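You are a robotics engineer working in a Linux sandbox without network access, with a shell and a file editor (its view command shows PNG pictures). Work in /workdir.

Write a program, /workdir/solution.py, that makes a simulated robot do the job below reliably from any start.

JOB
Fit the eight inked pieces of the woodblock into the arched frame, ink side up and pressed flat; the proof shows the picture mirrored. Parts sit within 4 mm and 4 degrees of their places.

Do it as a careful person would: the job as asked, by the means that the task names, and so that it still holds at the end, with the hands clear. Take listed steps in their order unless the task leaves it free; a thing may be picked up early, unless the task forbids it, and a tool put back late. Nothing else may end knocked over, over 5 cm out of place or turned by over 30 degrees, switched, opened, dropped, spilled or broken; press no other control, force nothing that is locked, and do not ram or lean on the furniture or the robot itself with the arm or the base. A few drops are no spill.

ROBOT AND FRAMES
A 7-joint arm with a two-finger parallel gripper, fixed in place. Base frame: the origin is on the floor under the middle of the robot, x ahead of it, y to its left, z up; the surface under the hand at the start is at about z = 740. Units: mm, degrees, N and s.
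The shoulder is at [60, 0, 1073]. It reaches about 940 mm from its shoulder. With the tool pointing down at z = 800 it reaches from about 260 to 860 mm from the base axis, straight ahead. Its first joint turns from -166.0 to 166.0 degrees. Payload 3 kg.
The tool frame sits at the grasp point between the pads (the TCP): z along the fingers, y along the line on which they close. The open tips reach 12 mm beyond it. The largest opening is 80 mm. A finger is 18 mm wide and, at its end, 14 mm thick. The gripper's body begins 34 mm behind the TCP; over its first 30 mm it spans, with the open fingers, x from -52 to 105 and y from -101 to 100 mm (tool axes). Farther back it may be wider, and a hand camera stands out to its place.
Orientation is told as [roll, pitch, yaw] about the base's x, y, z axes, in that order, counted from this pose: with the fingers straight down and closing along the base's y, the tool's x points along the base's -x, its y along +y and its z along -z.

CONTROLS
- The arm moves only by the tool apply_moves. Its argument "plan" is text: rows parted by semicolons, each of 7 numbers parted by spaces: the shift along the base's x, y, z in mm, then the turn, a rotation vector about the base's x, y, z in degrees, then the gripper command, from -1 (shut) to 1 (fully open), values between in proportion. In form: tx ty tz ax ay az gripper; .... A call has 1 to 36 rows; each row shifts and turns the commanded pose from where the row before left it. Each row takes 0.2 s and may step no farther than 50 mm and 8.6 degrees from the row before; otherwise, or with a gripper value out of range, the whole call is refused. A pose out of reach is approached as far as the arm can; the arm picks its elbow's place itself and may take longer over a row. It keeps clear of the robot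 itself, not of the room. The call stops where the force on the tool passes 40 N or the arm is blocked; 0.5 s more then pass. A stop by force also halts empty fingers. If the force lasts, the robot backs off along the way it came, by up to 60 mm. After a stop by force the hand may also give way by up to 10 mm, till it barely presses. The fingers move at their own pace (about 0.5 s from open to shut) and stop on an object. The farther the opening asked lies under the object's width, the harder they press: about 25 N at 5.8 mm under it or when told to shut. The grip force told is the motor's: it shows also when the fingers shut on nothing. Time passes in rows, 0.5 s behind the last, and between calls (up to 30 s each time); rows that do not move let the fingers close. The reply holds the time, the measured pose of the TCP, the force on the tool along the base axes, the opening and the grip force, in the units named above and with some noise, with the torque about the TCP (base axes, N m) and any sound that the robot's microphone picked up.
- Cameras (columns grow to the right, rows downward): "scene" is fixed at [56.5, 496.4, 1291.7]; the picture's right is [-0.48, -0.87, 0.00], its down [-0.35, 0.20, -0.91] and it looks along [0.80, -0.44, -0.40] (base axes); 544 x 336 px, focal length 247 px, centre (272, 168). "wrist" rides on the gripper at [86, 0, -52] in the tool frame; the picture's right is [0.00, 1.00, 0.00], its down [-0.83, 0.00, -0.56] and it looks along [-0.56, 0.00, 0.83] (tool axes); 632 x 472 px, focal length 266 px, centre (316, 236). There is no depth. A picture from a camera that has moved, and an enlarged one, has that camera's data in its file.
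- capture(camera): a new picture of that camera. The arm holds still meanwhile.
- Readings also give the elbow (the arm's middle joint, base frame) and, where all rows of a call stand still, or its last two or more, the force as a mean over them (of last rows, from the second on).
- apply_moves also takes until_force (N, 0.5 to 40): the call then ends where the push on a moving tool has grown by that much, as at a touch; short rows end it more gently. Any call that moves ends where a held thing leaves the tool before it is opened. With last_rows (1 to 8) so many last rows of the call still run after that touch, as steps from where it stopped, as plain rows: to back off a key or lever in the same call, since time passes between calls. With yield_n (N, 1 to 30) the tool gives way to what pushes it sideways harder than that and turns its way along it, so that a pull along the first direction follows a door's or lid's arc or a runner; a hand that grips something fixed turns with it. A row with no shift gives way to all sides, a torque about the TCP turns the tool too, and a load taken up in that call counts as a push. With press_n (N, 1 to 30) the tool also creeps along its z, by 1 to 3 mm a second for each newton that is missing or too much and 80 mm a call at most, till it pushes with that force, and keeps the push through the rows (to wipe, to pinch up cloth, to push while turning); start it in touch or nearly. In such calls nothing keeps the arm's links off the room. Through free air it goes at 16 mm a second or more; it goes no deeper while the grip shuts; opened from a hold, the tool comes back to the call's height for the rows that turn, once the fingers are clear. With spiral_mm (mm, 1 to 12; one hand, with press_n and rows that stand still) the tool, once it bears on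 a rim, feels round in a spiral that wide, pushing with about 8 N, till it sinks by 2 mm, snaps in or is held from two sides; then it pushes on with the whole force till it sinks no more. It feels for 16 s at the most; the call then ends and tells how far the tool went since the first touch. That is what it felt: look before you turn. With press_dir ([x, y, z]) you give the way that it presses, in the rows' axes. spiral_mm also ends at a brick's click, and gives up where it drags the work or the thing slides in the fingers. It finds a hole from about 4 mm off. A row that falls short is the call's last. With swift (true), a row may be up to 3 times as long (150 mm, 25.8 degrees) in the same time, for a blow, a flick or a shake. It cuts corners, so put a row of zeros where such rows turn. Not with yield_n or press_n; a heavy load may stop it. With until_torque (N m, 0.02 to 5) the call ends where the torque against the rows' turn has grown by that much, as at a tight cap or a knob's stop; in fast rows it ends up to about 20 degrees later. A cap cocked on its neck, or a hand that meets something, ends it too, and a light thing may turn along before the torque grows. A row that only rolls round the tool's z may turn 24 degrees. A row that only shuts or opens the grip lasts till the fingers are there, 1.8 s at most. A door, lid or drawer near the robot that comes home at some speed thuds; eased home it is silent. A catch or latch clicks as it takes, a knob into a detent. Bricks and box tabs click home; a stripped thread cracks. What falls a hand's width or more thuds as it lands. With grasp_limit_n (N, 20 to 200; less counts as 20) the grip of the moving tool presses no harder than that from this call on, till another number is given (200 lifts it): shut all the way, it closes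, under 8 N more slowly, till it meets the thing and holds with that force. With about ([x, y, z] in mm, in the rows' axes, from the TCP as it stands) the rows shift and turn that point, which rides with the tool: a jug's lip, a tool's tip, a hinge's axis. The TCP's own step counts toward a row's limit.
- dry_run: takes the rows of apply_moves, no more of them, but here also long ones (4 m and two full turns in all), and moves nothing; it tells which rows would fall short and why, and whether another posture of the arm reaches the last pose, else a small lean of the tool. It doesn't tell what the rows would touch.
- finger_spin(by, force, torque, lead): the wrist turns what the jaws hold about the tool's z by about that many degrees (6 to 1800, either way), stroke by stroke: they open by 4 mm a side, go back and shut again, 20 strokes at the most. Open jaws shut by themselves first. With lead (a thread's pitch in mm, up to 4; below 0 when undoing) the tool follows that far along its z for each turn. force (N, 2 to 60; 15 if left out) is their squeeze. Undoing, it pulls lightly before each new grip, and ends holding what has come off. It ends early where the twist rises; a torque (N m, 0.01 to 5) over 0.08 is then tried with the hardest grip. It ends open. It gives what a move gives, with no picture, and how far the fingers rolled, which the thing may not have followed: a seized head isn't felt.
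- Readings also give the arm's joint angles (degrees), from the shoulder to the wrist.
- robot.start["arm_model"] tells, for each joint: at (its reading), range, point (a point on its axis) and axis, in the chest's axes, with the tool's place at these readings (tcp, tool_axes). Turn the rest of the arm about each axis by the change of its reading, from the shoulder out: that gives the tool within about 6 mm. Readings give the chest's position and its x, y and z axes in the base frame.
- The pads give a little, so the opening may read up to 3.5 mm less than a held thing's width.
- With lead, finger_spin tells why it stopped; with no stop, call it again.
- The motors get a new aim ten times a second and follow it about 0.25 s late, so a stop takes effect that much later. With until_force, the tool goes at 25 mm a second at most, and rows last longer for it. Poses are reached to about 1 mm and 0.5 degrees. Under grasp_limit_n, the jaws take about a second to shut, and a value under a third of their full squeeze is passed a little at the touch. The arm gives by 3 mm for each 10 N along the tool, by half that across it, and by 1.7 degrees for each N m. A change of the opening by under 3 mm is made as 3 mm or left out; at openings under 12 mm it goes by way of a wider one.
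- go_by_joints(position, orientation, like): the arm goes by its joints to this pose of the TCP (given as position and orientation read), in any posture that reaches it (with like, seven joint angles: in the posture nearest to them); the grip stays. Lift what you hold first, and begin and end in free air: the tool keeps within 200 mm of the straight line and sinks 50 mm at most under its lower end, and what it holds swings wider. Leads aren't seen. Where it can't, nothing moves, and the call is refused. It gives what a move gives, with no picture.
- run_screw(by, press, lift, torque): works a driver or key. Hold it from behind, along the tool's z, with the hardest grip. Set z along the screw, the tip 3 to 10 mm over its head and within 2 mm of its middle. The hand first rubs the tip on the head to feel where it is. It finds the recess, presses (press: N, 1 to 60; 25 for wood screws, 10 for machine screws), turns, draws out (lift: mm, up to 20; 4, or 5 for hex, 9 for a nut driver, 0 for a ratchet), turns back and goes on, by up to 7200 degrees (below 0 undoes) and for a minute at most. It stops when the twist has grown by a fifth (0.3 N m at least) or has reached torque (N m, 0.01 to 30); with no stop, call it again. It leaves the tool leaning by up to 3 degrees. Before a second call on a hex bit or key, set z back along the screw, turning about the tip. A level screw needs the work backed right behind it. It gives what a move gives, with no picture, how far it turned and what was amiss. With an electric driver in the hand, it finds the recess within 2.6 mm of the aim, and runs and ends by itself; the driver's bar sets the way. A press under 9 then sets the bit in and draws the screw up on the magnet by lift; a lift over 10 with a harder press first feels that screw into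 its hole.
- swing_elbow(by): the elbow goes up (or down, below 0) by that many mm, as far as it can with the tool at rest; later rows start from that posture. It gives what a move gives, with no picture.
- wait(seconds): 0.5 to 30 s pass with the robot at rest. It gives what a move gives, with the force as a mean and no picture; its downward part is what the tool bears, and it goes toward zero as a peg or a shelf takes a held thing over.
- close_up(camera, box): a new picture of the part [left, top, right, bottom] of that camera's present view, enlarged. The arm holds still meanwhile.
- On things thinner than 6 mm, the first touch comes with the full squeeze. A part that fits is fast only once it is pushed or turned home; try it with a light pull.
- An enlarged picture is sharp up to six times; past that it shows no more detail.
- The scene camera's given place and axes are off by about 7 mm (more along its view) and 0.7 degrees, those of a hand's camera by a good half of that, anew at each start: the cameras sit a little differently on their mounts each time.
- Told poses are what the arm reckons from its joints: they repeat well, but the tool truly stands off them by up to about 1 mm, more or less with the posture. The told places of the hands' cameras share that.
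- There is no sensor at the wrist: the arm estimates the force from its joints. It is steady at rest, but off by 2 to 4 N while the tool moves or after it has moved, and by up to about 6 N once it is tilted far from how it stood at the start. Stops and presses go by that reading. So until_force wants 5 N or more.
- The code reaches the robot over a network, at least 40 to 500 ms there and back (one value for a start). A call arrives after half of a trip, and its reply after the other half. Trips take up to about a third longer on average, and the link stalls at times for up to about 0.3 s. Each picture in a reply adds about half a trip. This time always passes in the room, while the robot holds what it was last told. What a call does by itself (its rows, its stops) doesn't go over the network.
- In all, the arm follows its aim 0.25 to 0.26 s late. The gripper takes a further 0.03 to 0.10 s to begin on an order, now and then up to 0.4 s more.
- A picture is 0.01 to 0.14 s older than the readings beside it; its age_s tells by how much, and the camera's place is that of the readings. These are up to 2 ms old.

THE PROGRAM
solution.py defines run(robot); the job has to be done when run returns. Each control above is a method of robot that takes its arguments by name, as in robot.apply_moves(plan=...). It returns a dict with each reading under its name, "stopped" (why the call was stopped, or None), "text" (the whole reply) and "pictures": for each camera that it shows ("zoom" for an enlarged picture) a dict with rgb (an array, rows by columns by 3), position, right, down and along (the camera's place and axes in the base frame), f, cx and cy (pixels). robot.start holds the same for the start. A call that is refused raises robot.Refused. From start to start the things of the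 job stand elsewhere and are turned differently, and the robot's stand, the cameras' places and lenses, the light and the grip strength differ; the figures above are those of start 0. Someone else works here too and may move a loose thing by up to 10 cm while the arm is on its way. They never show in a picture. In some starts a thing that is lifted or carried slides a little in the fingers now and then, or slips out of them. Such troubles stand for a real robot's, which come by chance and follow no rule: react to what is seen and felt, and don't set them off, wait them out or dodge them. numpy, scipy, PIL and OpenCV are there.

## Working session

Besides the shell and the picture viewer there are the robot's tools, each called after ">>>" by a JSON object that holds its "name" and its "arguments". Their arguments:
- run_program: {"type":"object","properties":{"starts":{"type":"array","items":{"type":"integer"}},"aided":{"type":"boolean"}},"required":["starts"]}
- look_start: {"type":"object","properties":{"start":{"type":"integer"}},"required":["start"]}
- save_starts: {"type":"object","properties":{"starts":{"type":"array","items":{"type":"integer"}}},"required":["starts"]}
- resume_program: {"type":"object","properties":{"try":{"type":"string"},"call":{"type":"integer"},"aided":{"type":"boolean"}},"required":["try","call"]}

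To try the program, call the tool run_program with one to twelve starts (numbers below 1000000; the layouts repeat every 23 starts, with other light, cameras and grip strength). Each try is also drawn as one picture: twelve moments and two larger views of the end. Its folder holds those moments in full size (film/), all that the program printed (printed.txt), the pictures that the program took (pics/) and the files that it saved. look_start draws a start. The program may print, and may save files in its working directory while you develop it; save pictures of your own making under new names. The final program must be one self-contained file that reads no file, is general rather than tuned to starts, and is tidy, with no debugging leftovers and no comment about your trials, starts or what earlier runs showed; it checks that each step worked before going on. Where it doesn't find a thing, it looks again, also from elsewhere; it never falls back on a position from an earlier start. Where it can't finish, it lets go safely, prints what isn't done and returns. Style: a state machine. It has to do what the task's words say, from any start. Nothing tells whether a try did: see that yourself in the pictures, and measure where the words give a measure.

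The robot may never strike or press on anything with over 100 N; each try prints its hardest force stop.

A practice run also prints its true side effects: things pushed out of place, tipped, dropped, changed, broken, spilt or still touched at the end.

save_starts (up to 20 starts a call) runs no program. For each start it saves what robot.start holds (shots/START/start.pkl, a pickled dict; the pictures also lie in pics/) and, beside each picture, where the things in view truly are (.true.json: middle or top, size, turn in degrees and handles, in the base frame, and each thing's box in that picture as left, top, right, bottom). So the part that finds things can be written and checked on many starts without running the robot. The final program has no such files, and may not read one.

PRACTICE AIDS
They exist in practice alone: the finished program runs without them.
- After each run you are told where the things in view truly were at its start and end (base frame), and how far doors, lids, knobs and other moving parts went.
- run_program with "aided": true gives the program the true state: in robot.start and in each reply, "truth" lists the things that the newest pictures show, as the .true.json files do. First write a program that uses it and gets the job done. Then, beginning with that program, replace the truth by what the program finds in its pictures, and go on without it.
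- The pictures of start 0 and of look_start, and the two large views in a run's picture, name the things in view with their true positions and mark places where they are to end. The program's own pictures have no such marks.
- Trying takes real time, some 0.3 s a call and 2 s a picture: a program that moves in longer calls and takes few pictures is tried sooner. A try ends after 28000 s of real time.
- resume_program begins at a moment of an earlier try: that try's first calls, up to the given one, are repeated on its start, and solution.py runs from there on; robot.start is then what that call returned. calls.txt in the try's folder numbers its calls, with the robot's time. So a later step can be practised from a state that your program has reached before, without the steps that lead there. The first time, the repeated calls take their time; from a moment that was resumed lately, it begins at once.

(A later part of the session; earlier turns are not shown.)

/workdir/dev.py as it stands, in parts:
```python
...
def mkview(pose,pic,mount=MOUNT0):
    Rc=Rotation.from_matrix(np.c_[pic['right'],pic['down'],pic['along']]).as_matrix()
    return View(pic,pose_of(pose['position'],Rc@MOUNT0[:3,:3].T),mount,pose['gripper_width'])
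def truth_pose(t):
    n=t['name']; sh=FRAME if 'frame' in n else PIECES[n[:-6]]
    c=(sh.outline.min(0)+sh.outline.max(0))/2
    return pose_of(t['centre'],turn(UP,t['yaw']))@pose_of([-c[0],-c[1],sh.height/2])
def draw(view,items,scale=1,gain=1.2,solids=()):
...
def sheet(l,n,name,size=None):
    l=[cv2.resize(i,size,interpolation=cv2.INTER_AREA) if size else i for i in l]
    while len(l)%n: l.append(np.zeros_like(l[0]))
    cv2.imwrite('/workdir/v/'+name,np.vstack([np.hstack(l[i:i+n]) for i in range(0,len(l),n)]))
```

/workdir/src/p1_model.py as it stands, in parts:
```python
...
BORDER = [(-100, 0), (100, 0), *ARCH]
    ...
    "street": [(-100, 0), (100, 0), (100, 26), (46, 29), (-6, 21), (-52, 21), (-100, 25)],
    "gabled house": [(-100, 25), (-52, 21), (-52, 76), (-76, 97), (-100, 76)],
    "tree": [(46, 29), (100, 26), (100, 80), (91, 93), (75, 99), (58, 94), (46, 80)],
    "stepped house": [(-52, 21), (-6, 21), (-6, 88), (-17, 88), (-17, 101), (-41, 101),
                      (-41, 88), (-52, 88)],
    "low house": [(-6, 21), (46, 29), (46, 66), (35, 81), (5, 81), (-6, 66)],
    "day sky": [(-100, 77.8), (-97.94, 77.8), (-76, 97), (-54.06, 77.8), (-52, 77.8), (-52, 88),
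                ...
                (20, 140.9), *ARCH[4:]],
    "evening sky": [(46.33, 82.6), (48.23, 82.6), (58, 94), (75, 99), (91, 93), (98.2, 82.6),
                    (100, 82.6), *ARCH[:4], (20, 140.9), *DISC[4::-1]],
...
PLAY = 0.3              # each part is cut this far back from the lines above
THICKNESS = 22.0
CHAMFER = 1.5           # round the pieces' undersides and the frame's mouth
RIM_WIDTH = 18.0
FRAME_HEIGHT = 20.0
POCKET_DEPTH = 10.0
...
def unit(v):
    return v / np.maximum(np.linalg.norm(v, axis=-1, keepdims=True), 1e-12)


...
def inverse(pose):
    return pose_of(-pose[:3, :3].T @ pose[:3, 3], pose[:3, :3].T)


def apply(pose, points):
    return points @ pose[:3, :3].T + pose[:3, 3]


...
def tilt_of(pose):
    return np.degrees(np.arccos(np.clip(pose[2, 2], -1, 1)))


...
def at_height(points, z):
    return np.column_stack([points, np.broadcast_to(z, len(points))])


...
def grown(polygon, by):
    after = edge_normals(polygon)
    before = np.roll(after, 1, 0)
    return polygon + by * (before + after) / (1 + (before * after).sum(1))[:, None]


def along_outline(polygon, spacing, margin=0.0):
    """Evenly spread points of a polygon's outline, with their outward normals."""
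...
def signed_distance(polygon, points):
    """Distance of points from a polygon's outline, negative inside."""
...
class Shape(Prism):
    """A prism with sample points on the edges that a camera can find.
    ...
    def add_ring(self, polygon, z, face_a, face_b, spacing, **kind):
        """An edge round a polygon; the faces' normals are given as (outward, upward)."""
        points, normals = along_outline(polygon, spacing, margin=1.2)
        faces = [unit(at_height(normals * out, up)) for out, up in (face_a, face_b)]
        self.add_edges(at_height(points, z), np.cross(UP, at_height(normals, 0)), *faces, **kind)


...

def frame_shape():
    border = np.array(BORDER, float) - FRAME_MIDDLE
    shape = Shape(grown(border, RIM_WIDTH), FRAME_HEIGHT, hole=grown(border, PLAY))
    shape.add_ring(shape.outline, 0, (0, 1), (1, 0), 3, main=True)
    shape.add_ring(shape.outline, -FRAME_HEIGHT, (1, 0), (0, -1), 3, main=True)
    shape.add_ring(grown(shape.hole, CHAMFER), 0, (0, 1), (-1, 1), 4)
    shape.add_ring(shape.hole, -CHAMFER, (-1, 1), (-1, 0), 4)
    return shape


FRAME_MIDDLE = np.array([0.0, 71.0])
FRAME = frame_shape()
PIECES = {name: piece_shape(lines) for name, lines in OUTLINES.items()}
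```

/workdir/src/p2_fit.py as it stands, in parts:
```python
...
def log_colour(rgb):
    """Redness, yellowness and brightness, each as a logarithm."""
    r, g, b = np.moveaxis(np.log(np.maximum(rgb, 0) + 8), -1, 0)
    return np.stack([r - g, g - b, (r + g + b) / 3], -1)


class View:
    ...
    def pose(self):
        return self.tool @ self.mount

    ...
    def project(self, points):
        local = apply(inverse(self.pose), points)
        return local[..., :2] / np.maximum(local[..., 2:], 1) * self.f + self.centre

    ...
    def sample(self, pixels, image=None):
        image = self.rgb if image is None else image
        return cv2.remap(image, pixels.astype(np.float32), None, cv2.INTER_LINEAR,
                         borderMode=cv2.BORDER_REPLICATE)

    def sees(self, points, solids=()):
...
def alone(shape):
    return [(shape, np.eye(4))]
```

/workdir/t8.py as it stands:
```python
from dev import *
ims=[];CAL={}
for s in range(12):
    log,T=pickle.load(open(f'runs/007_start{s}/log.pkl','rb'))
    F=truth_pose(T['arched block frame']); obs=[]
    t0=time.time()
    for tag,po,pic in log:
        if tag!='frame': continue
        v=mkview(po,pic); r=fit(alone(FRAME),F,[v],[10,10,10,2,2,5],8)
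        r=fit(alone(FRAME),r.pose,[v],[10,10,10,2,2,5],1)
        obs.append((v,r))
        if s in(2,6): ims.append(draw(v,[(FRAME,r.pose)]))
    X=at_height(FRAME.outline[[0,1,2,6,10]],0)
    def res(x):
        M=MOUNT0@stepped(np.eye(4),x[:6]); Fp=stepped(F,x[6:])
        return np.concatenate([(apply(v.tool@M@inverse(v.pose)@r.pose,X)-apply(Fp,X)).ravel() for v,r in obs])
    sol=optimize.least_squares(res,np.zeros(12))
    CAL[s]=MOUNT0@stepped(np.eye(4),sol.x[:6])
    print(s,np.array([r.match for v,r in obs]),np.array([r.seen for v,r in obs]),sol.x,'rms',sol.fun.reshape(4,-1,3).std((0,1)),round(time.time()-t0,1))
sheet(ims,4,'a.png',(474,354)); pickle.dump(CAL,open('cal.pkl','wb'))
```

View /workdir/v/a.png

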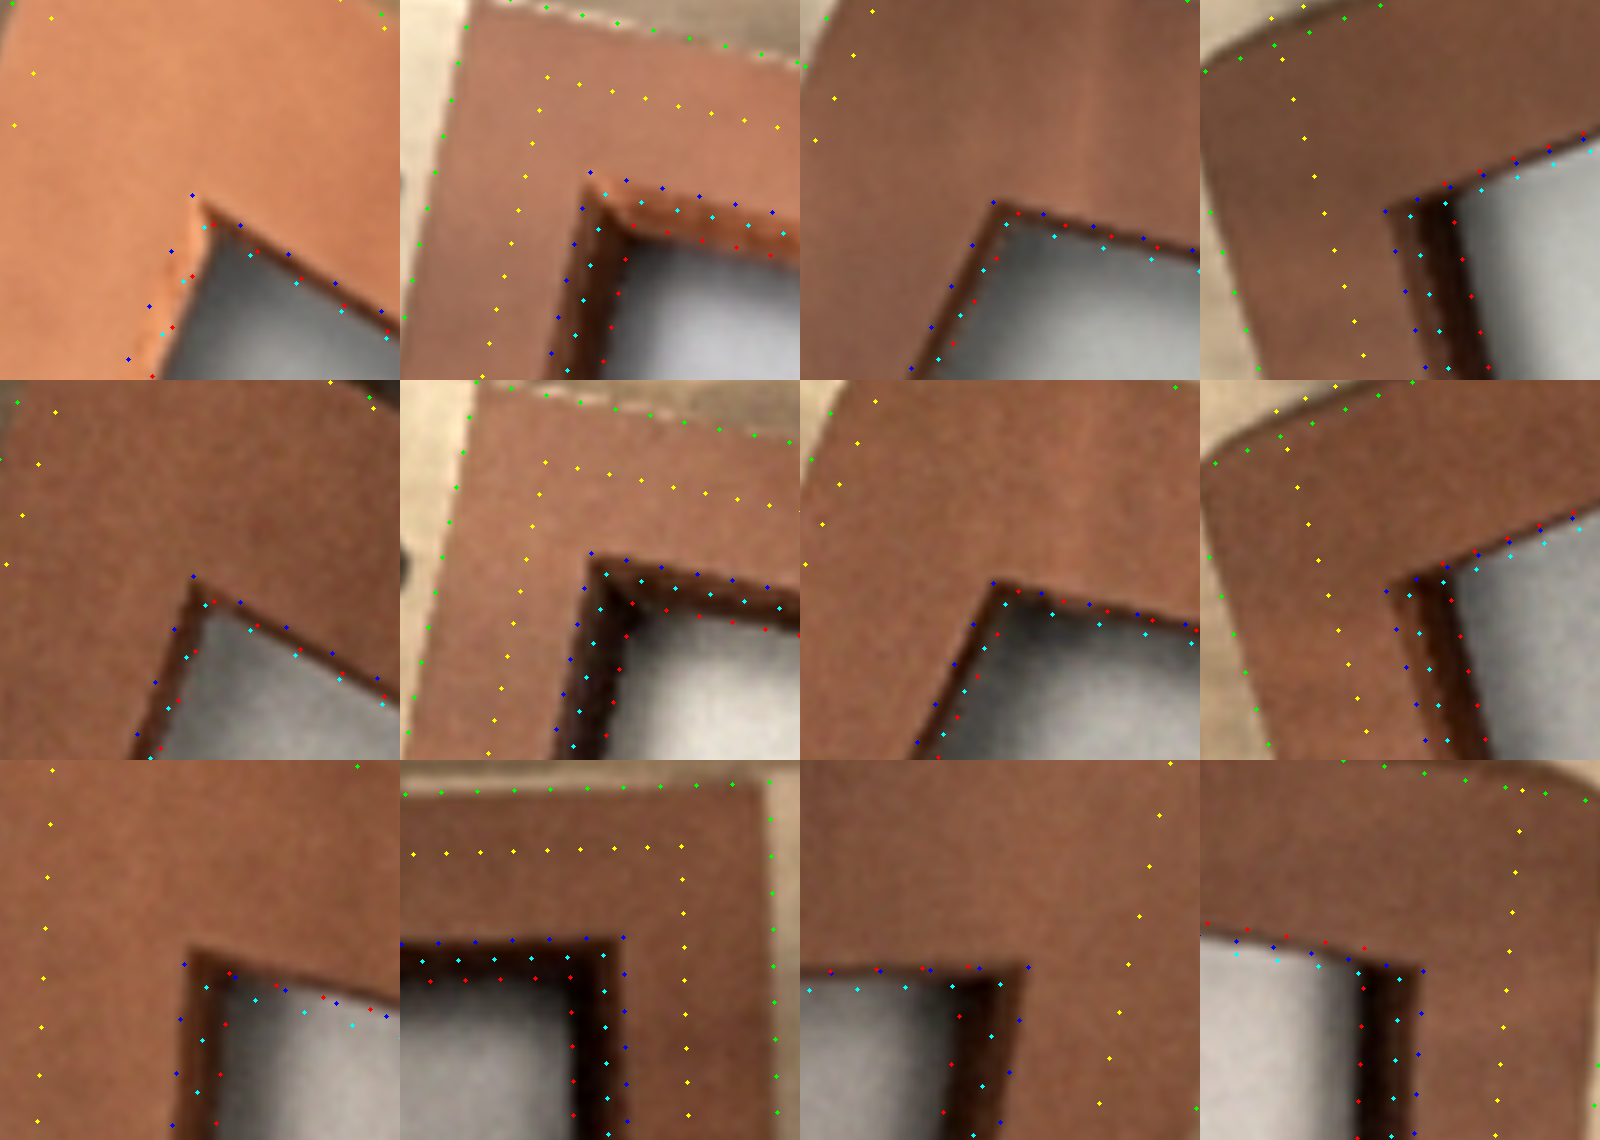

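```bash
cd /workdir; cat > t10.py <<'E'
from dev import *
CAL=pickle.load(open('cal.pkl','rb'))
border=np.array(BORDER,float)-FRAME_MIDDLE
rows=[];rows2=[]
for s in (5,6,8,9,10):
    log,T=pickle.load(open(f'runs/007_start{s}/log.pkl','rb'))
    F=truth_pose(T['arched block frame'])
    vs=[mkview(po,pic,CAL[s]) for tag,po,pic in log if tag=='frame']
    r0=fit(alone(FRAME),F,vs,[10,10,10,2,2,5],3)
    for v in vs:
        r=fit(alone(FRAME),r0.pose,[v],[1,1,1,.2,.2,.5],.5)
        eye=apply(inverse(r.pose),v.eye)
        P,N=along_outline(border,4,8)
        offs=np.arange(-14,8,.1)
        for p,n in zip(P,N):
            pts=apply(r.pose,at_height(p+offs[:,None]*n,0))
            if not v.sees(pts).all(): continue
            c=v.sample(v.project(pts)[None])[0]
            red=(c[:,0]-c[:,2])
            g=ndimage.gaussian_filter1d(c[:,2],2,order=1)
            k=np.argmin(g)
            slope=((eye[:2]-p)@n)/eye[2]   # offset per z along the ray
            lc=log_colour(c); ch=lc[:,0]+lc[:,1]
            g2=ndimage.gaussian_filter1d(ch,2,order=1); k2=np.argmax(g2)
            rows.append((slope,offs[k],-g[k],offs[k2]))
rows=np.array(rows)
for a in np.arange(-1.1,.8,.1):
    m=(rows[:,0]>a)&(rows[:,0]<a+.1)
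    if m.sum()>4: print(round(np.median(rows[m,0]),2),m.sum(),np.percentile(rows[m,1],[25,50,75]),np.percentile(rows[m,3],[25,50,75]))
E
python t10.py
```

```text
-1.05 292 [-10.8  -10.45 -10.1 ] [-9.6 -8.9 -8.3]
-0.93 8 [-9.1  -8.75 -8.55] [-7.45 -7.15 -6.88]
-0.86 40 [-8.  -7.8 -7.6] [-6.43 -6.2  -6.  ]
-0.71 112 [-7.2 -6.9 -6.7] [-6.13 -5.6  -4.98]
-0.65 104 [-6.2 -5.9 -5.7] [-5.1 -4.8 -4.3]
-0.53 268 [-5.5 -5.1 -4.8] [-4.53 -4.   -3.7 ]
-0.44 600 [-4.4 -4.1 -3.8] [-3.6 -3.2 -2.8]
-0.33 679 [-3.4 -3.1 -2.9] [-2.6 -2.3 -2. ]
-0.28 312 [-2.6  -2.35 -2.  ] [-1.9 -1.6 -1.2]
-0.14 108 [-1.53 -1.2  -1.  ] [-0.8 -0.4 -0.2]
-0.06 136 [-1.7 -0.2  0.2] [-1.2  0.2  0.4]
0.06 64 [0.4 0.5 0.5] [0.7 0.8 0.9]
0.16 304 [0.8  1.   1.52] [1.2 1.4 1.9]
0.27 192 [1.5 1.7 1.8] [1.9 2.1 2.3]
0.31 80 [1.7 1.8 2. ] [2.1 2.3 2.4]
```

```bash
cd /workdir; python - <<'E'
import re
p=open('src/p1_model.py').read()
p=p.replace('''CHAMFER = 1.5           # round the pieces' undersides and the frame's mouth
''','''CHAMFER = 1.5           # round the pieces' undersides and the frame's mouth
MOUTH_DEPTH = 5.0
''')
old=p[p.index('def frame_shape():'):p.index('FRAME_MIDDLE = np')]
new='''def frame_shape():
    border = np.array(BORDER, float) - FRAME_MIDDLE
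    wall, slope = grown(border, PLAY), (-MOUTH_DEPTH, CHAMFER)
    shape = Shape(grown(border, RIM_WIDTH), FRAME_HEIGHT, hole=grown(wall, CHAMFER))
    shape.add_ring(shape.outline, 0, (0, 1), (1, 0), 3, main=True)
    shape.add_ring(shape.outline, -FRAME_HEIGHT, (1, 0), (0, -1), 3, main=True)
    shape.add_ring(shape.hole, 0, (0, 1), slope, 3, main=True)
    shape.add_ring(wall, -MOUTH_DEPTH, slope, (-1, 0), 3, main=True)
    shape.add_ring(wall, -POCKET_DEPTH, (-1, 0), (-1, 0), 3, main=True, inked=True)
    return shape


'''
p=p.replace(old,new)
open('src/p1_model.py','w').write(p)
E
python t8.py
```

```text
0 [0.87 0.96 0.95 0.91] [1.   0.99 1.   1.  ] [ 2.8  -1.2   1.08 -0.39 -0.16 -0.32 -0.06  0.03  0.01 -0.17 -0.05 -0.58] rms [0.46 0.46 0.44] 0.3
1 [0.88 0.96 0.95 0.95] [1.   0.94 0.99 1.  ] [-6.21 -4.51  1.88  0.3   0.56 -0.29  0.07 -0.11  0.49  0.04  0.07  0.28] rms [0.2  0.16 0.23] 0.3
2 [0.98 0.83 0.87 0.94] [1.   0.96 1.   0.98] [-2.27 -0.3  -0.7  -0.07  0.49 -0.85 -0.65  0.25  0.28  0.03  0.15 -0.  ] rms [0.16 0.24 0.25] 0.3
3 [0.88 0.79 0.94 0.91] [0.99 0.94 1.   0.97] [-1.29 -1.19  9.81 -0.46 -0.2  -0.42 -0.72  0.74 -0.5   0.02  0.1  -0.18] rms [0.11 0.16 0.21] 0.3
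4 [0.98 0.99 0.98 0.93] [1.   0.89 1.   1.  ] [-0.73 -3.28 -2.34  0.12 -0.43 -0.16  0.12  0.08 -0.06 -0.09 -0.15  0.08] rms [0.18 0.09 0.24] 0.3
5 [0.87 0.95 0.91 0.88] [0.99 0.94 1.   1.  ] [ 1.01 -1.21  0.8  -0.17  0.37 -0.16  0.61 -0.35  0.44 -0.02 -0.18 -0.26] rms [0.22 0.21 0.21] 0.3
6 [0.95 0.92 0.96 0.93] [1.   0.97 1.   1.  ] [-0.1   1.73  1.08 -0.34 -0.22  0.52  0.07 -0.57 -0.5  -0.   -0.04  0.01] rms [0.15 0.23 0.34] 0.3
7 [0.92 0.92 0.95 0.95] [1.   0.96 0.99 1.  ] [ 0.55 -1.76 -6.09  0.2   0.57 -0.14  0.06  0.47  1.58 -0.02  0.01 -0.04] rms [0.22 0.22 0.25] 0.3
8 [0.99 0.97 0.89 0.94] [1.   0.97 1.   1.  ] [-3.12  3.56 -5.2   0.09 -0.33 -0.1  -0.2   0.02 -0.34 -0.03  0.04  0.12] rms [0.16 0.11 0.21] 0.3
9 [0.89 0.97 0.98 0.95] [1.   0.94 1.   1.  ] [-1.7  -5.94 -1.83 -0.39 -0.13 -0.54  0.29  0.19  0.68  0.06  0.01  0.15] rms [0.29 0.4  0.31] 0.3
10 [0.98 0.95 0.98 0.93] [0.99 0.95 1.   1.  ] [-0.58 -0.97 -0.9  -0.2   0.08  0.02  0.34  0.3  -0.21  0.04  0.04 -0.26] rms [0.23 0.15 0.23] 0.3
11 [0.94 0.99 0.87 0.95] [1.   0.97 1.   1.  ] [ 0.63  2.69 -8.76  0.14 -0.01 -0.06  0.56  0.4   1.35  0.07 -0.18 -0.04] rms [0.3  0.34 0.31] 0.3
```

```bash
cd /workdir; cat > t11.py <<'E'
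from dev import *
CAL=pickle.load(open('cal.pkl','rb'))
POSES={}; ims=[]
for s in range(12):
    log,T=pickle.load(open(f'runs/007_start{s}/log.pkl','rb'))
    out=[]
    for tag,po,pic in log:
        if not tag.endswith('piece'): continue
        v=mkview(po,pic,CAL[s]); sh=PIECES[tag[:-6]]
        P=truth_pose(T[tag]); 
        r=fit(alone(sh),P,[v],[10,10,6,15,15,15],8)
        r2=fit(alone(sh),r.pose,[v],[10,10,6,15,15,15],3)
        r=max(r,r2,key=lambda r:r.match)
        POSES[s,tag[:-6]]=r
        out.append('%s %.2f z%.1f t%.0f d%.1f'%(tag[:3],r.match,r.pose[2,3],tilt_of(r.pose),np.linalg.norm(r.pose[:2,3]-P[:2,3])))
        if r.match<.72: ims.append(draw(v,[(sh,r.pose)]))
    print(s,' | '.join(out))
pickle.dump({k:(r.pose,r.match) for k,r in POSES.items()},open('poses.pkl','wb'))
print(len(ims)); sheet(ims[:16],4,'a.png',(474,354))
E
python t11.py
```

```text
0 tre 0.93 z770.1 t20 d4.7 | ste 0.95 z773.8 t1 d1.5 | sun 0.98 z774.6 t0 d1.4 | eve 0.95 z774.9 t0 d1.5 | low 0.96 z774.2 t0 d1.1 | day 0.96 z774.4 t0 d1.1 | gab 0.97 z774.1 t0 d1.0 | str 0.86 z773.9 t1 d1.4
1 sun 0.97 z770.2 t15 d2.9 | ste 0.94 z770.6 t12 d2.8 | tre 0.90 z762.9 t0 d0.6 | eve 0.95 z775.2 t0 d0.5 | low 0.98 z774.4 t0 d0.4 | day 0.97 z774.7 t0 d0.8 | str 0.93 z772.4 t7 d2.0 | gab 0.37 z779.0 t21 d11.2
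2 sun 0.51 z780.0 t15 d12.2 | ste 0.97 z774.3 t0 d0.8 | eve 0.95 z774.1 t0 d0.1 | low 0.94 z774.1 t0 d1.1 | tre 0.91 z761.7 t0 d0.7 | day 0.97 z774.1 t0 d0.8 | str 0.87 z771.1 t8 d2.2 | gab 0.52 z778.7 t12 d7.2
3 sun 0.54 z773.4 t6 d11.0 | tre 0.94 z767.8 t12 d2.7 | ste 0.95 z773.6 t0 d0.6 | eve 0.97 z773.9 t0 d1.3 | low 0.92 z773.6 t0 d0.7 | day 0.93 z773.8 t0 d1.2 | gab 0.96 z773.7 t0 d0.7 | str 0.81 z769.2 t7 d1.1
4 sun 0.28 z780.0 t14 d12.4 | tre 0.97 z762.1 t0 d0.3 | ste 0.94 z768.5 t13 d2.4 | eve 0.97 z774.5 t0 d0.4 | low 0.95 z774.1 t0 d0.4 | day 0.97 z774.0 t0 d0.6 | gab 0.97 z774.4 t0 d0.5 | str 0.91 z769.5 t5 d0.7
5 sun 1.00 z775.0 t0 d0.5 | tre 1.00 z762.3 t0 d0.8 | ste 0.97 z775.3 t0 d0.8 | eve 0.97 z774.9 t0 d2.3 | low 0.99 z774.8 t0 d1.4 | day 0.95 z775.1 t0 d1.2 | str 0.53 z775.6 t13 d8.0 | gab 0.94 z770.1 t13 d1.6
6 sun 0.95 z774.4 t0 d0.9 | ste 0.89 z774.1 t0 d0.3 | tre 0.97 z770.0 t18 d4.2 | eve 0.96 z774.0 t0 d0.3 | low 0.92 z773.6 t0 d0.3 | day 0.93 z773.6 t0 d0.6 | gab 0.98 z773.6 t0 d1.0 | str 0.99 z773.6 t1 d0.7
7 sun 0.97 z775.8 t0 d1.4 | tre 0.99 z763.2 t0 d0.7 | ste 0.96 z776.0 t0 d0.9 | low 0.94 z775.6 t0 d0.8 | eve 0.96 z775.9 t0 d1.2 | day 0.97 z775.6 t0 d1.0 | gab 1.00 z775.6 t0 d0.7 | str 0.87 z763.7 t0 d1.0
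8 ste 0.90 z774.1 t0 d1.0 | sun 0.96 z774.3 t0 d0.7 | tre 0.99 z773.6 t0 d0.5 | eve 0.93 z774.2 t0 d0.6 | low 0.96 z773.7 t0 d0.9 | day 0.91 z774.1 t0 d0.7 | str 0.88 z768.7 t12 d3.2 | gab 0.98 z774.1 t0 d0.4
9 sun 0.96 z763.8 t0 d0.4 | tre 0.96 z774.8 t0 d0.5 | ste 0.93 z775.3 t0 d0.8 | eve 0.95 z775.1 t1 d1.1 | low 0.96 z775.1 t0 d1.2 | day 0.94 z774.6 t0 d0.7 | gab 0.96 z774.8 t1 d0.8 | str 0.88 z762.6 t1 d0.4
10 sun 0.94 z762.5 t0 d0.9 | ste 0.92 z774.9 t0 d0.7 | tre 0.98 z762.1 t1 d0.8 | eve 0.91 z775.0 t0 d1.7 | low 0.97 z774.3 t0 d1.7 | day 0.97 z774.4 t1 d1.4 | str 0.98 z772.6 t1 d1.0 | gab 0.45 z782.3 t14 d8.5
11 sun 0.96 z771.1 t12 d2.5 | ste 0.97 z776.1 t0 d0.6 | tre 0.95 z773.3 t19 d3.5 | eve 0.98 z774.9 t0 d0.5 | low 0.51 z775.5 t3 d12.5 | day 0.96 z775.6 t0 d0.8 | gab 0.99 z775.6 t0 d0.9 | str 0.96 z763.5 t1 d0.6
8
```

View /workdir/v/a.png

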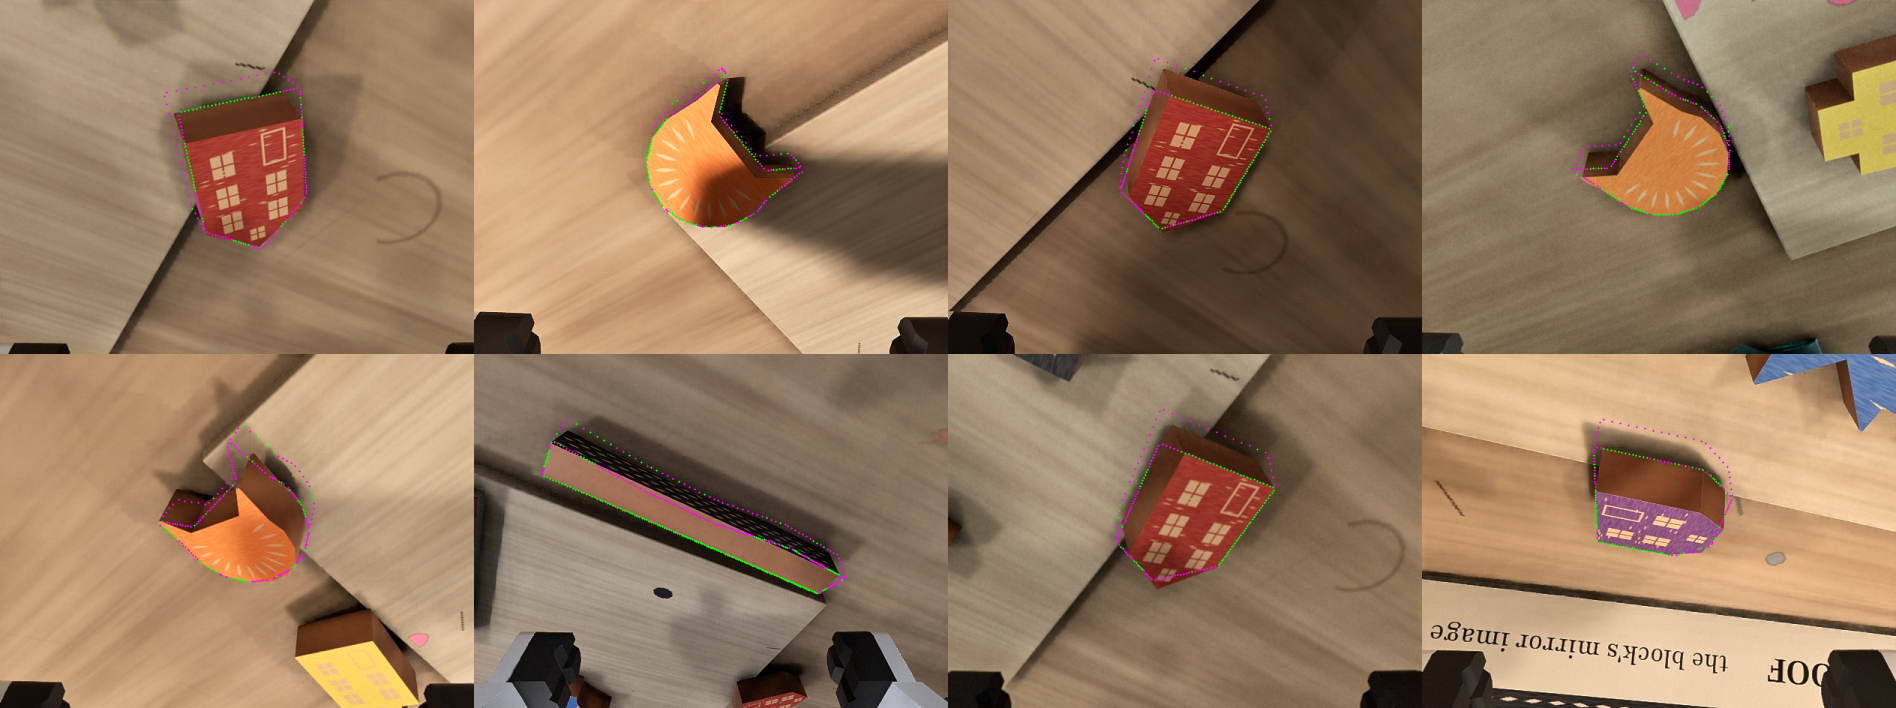

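```bash
cd /workdir; cat > t12.py <<'E'
from dev import *
import matplotlib; matplotlib.use('Agg'); import matplotlib.pyplot as plt
CAL=pickle.load(open('cal.pkl','rb')); POSES=pickle.load(open('poses.pkl','rb'))
cols={'street':'k','gabled house':'r','tree':'g','stepped house':'y','low house':'purple','day sky':'b','evening sky':'hotpink','sun':'orange','side':'saddlebrown','wood':'c'}
D=[]
for s in range(12):
    log,T=pickle.load(open(f'runs/007_start{s}/log.pkl','rb'))
    F=truth_pose(T['arched block frame'])
    for tag,po,pic in log:
        v=mkview(po,pic,CAL[s]); lc=log_colour(cv2.GaussianBlur(v.rgb,(0,0),.7)).astype('f4')
        ch=lc.reshape(-1,3)[::7]
        m=(ch[:,0]>-.02)&(ch[:,0]<.4)&(ch[:,1]>0.03)&(ch[:,1]<.55)&(ch[:,2]>4)
        wood=np.median(ch[m],0)
        D.append(('wood',tag,s,wood,wood,None))
        for n,sh in PIECES.items():
            P,mt=POSES[s,n]
            if mt<.8: continue
            g=np.mgrid[-100:100:2,-50:50:2].reshape(2,-1).T.astype(float)
            g=g[signed_distance(sh.outline,g)<-4]
            pts=apply(P,at_height(g,0)); ok=v.sees(pts)
            if ok.mean()<.9: continue
            px=v.project(pts[ok])[None]
            c=v.sample(px,lc)[0]; D.append((n,tag,s,np.median(c,0),wood,np.median(v.sample(px)[0],0)))
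        g,_=along_outline(grown(FRAME.outline,-8),5); pts=apply(F,at_height(g,0)); ok=v.sees(pts)
        if ok.mean()>.5:
            c=v.sample(v.project(pts[ok])[None],lc)[0]; D.append(('side',tag,s,np.median(c,0),wood,None))
fig,ax=plt.subplots(1,3,figsize=(20,8))
for n,c in cols.items():
    a=np.array([d[3] for d in D if d[0]==n]); w=np.array([d[4] for d in D if d[0]==n])
    ax[0].scatter(a[:,0],a[:,1],c=c,s=6); ax[1].scatter((a-w)[:,0],(a-w)[:,1],c=c,s=6); ax[2].scatter((a)[:,0],(a-w)[:,2],c=c,s=6)
    print(n,len(a),a.mean(0),a.std(0),(a-w).mean(0),(a-w).std(0))
plt.tight_layout(); plt.savefig('v/a.png',dpi=80)
E
python t12.py
```

```text
Traceback (most recent call last):
  File "/workdir/t12.py", line 2, in <module>
    import matplotlib; matplotlib.use('Agg'); import matplotlib.pyplot as plt
    ^^^^^^^^^^^^^^^^^
ModuleNotFoundError: No module named 'matplotlib'
```

View /workdir/v/a.png

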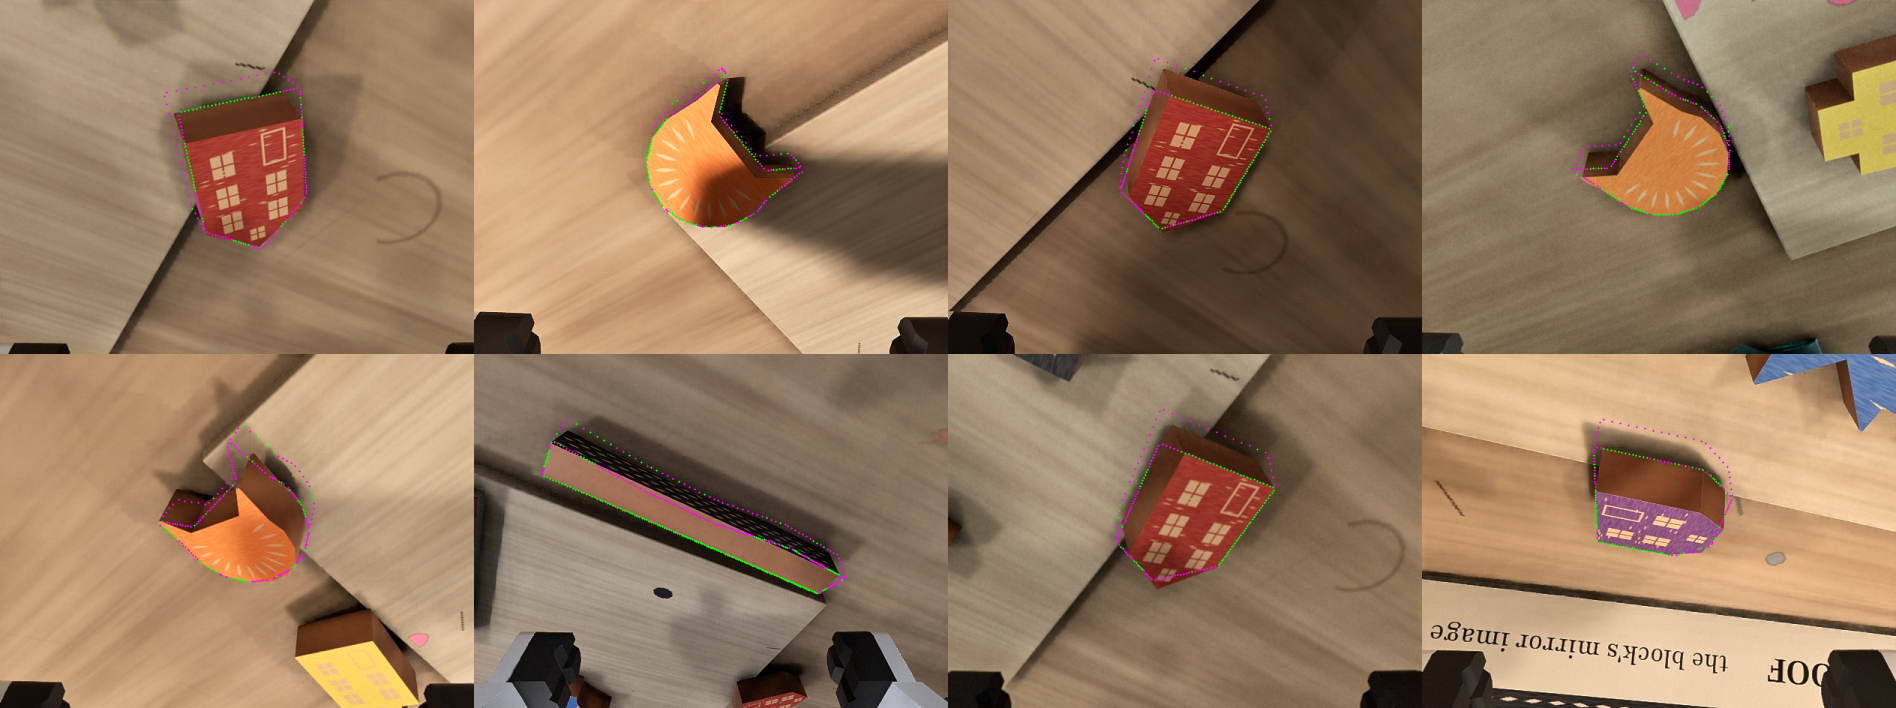

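```bash
cd /workdir; cat >> dev.py <<'E'
def scatter(sets,xr,yr,size=600):
    im=np.full((size,size,3),255,'u1')
    f=lambda x,y:(int((x-xr[0])/(xr[1]-xr[0])*size),int(size-(y-yr[0])/(yr[1]-yr[0])*size))
    for t in np.arange(-3,6,.5):
        cv2.line(im,f(t,yr[0]),f(t,yr[1]),(200,200,200) if t else (0,0,0)); cv2.line(im,f(xr[0],t),f(xr[1],t),(200,200,200) if t else (0,0,0))
    for pts,c in sets:
        for x,y in pts: cv2.circle(im,f(x,y),2,c,-1)
    return im
BGR={'street':(0,0,0),'gabled house':(0,0,255),'tree':(0,160,0),'stepped house':(0,210,210),'low house':(160,0,120),'day sky':(255,80,0),'evening sky':(200,120,255),'sun':(0,140,255),'side':(20,60,110),'wood':(200,200,0)}
E
python - <<'E'
p=open('/workdir/t12.py').read()
p=p.replace("import matplotlib; matplotlib.use('Agg'); import matplotlib.pyplot as plt\n","")
p=p[:p.index('fig,ax')]+'''
S=[[],[],[]]
for n,c in BGR.items():
    a=np.array([d[3] for d in D if d[0]==n]); w=np.array([d[4] for d in D if d[0]==n])
    S[0].append((a[:,:2],c)); S[1].append(((a-w)[:,:2],c)); S[2].append((np.c_[a[:,0]+a[:,1],(a-w)[:,2]],c))
    print(n,len(a),a.mean(0),a.std(0),(a-w).mean(0),(a-w).std(0))
sheet([scatter(S[0],(-1,1.5),(-1,1.5)),scatter(S[1],(-1,1.5),(-1.3,1.2)),scatter(S[2],(-1.5,2),(-2,1))],3,'a.png')
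'''
open('/workdir/t12.py','w').write(p)
E
python t12.py
```

```text
street 43 [0.15 0.13 4.31] [0.04 0.04 0.22] [ 0.   -0.08 -0.53] [0.04 0.06 0.15]
gabled house 45 [0.69 0.24 4.59] [0.12 0.03 0.19] [ 0.55  0.03 -0.27] [0.1  0.03 0.13]
tree 53 [-0.29  0.53  4.58] [0.06 0.04 0.12] [-0.43  0.33 -0.34] [0.06 0.02 0.08]
stepped house 42 [0.13 0.61 5.09] [0.04 0.08 0.12] [-0.    0.41  0.15] [0.03 0.07 0.08]
low house 59 [ 0.37 -0.35  4.63] [0.03 0.07 0.14] [ 0.24 -0.55 -0.28] [0.02 0.06 0.1 ]
day sky 38 [-0.3  -0.36  4.58] [0.04 0.04 0.14] [-0.44 -0.56 -0.29] [0.03 0.02 0.09]
evening sky 53 [ 0.37 -0.04  5.1 ] [0.05 0.04 0.11] [ 0.24 -0.24  0.17] [0.05 0.02 0.06]
sun 29 [0.42 0.57 4.88] [0.09 0.06 0.14] [ 0.28  0.36 -0.03] [0.07 0.05 0.08]
side 75 [0.38 0.26 4.35] [0.04 0.04 0.11] [ 0.25  0.07 -0.59] [0.03 0.03 0.07]
wood 192 [0.14 0.2  4.87] [0.04 0.04 0.13] [0. 0. 0.] [0. 0. 0.]
```

View /workdir/v/a.png

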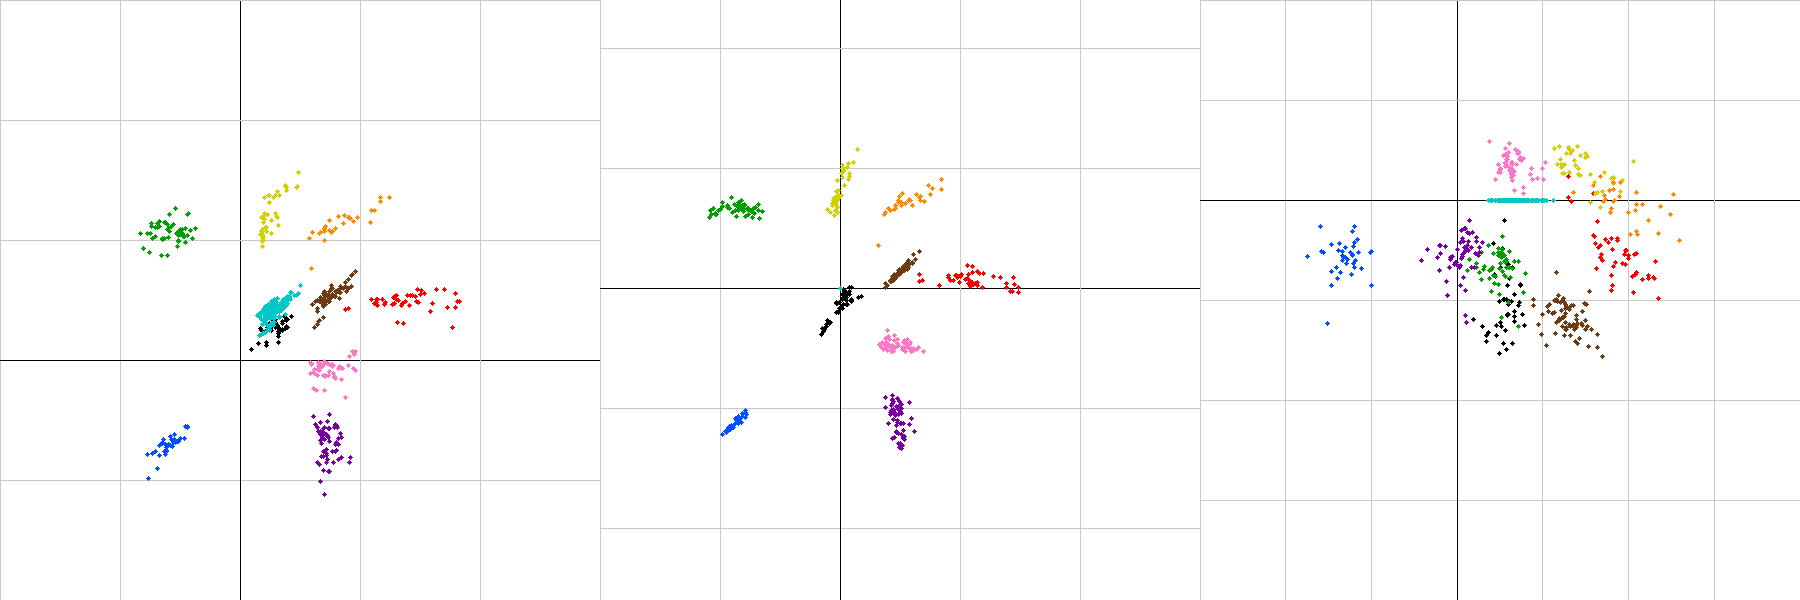

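```bash
cd /workdir; cat > t13.py <<'E'
from dev import *
CAL=pickle.load(open('cal.pkl','rb')); POSES=pickle.load(open('poses.pkl','rb'))
D={n:[] for n in BGR}; rng=np.random.default_rng(0)
for s in range(12):
    log,T=pickle.load(open(f'runs/007_start{s}/log.pkl','rb'))
    for tag,po,pic in log:
        if not tag.endswith('piece'): continue
        n=tag[:-6]; sh=PIECES[n]; P,mt=POSES[s,n]
        if mt<.8: continue
        v=mkview(po,pic,CAL[s]); lc=log_colour(cv2.GaussianBlur(v.rgb,(0,0),1)).astype('f4')
        ch=lc.reshape(-1,3)[::7]
        m=(ch[:,0]>-.02)&(ch[:,0]<.4)&(ch[:,1]>0.03)&(ch[:,1]<.55)&(ch[:,2]>4)
        wood=np.median(ch[m],0); lc-=wood
        D['wood'].append(ch[m][rng.integers(0,m.sum(),30)]-wood)
        g=rng.uniform(-100,100,(4000,2)); g=g[signed_distance(sh.outline,g)<-1.5][:200]
        D[n].append(v.sample(v.project(apply(P,at_height(g,0)))[None],lc)[0])
        g,nn=along_outline(sh.outline,4,2); pts=apply(P,at_height(g+nn*.1,rng.uniform(-18,-4,len(g))))
        ok=v.sees(pts,[(sh,P)])&((at_height(nn,0)@P[:3,:3].T*unit(v.eye-pts)).sum(1)>.2)
        if ok.any(): D['side'].append(v.sample(v.project(pts[ok])[None],lc)[0])
S=[[],[]]
for n,c in BGR.items():
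    a=np.vstack(D[n]); a=a[rng.permutation(len(a))[:700]]
    S[0].append((a[:,:2],c)); S[1].append((np.c_[a[:,0]+a[:,1],a[:,2]],c))
    print(n,np.percentile(a,[10,50,90],axis=0).T.round(2).tolist())
sheet([scatter(S[0],(-1,1.2),(-1,1.2),800),scatter(S[1],(-1.5,2),(-2.5,1),800)],2,'a.png')
E
python t13.py
```

```text
street [[-0.1, -0.04, -0.0], [-0.21, -0.14, -0.04], [-0.81, -0.58, -0.01]]
gabled house [[0.09, 0.68, 0.83], [-0.05, 0.01, 0.07], [-0.53, -0.32, 0.22]]
tree [[-0.56, -0.51, -0.1], [0.11, 0.31, 0.36], [-0.57, -0.36, 0.07]]
stepped house [[-0.01, 0.02, 0.07], [0.17, 0.49, 0.55], [-0.03, 0.09, 0.17]]
low house [[0.09, 0.26, 0.29], [-0.7, -0.63, -0.04], [-0.38, -0.3, 0.15]]
day sky [[-0.5, -0.45, -0.36], [-0.62, -0.58, -0.51], [-0.36, -0.27, -0.19]]
evening sky [[0.22, 0.29, 0.34], [-0.27, -0.25, -0.16], [0.06, 0.14, 0.21]]
sun [[0.22, 0.33, 0.44], [0.24, 0.38, 0.44], [-0.26, -0.09, 0.04]]
side [[0.28, 0.35, 0.43], [0.17, 0.25, 0.33], [-1.42, -1.03, -0.63]]
wood [[-0.22, -0.14, -0.07], [-0.29, -0.22, -0.14], [-5.25, -4.87, -4.62]]
```

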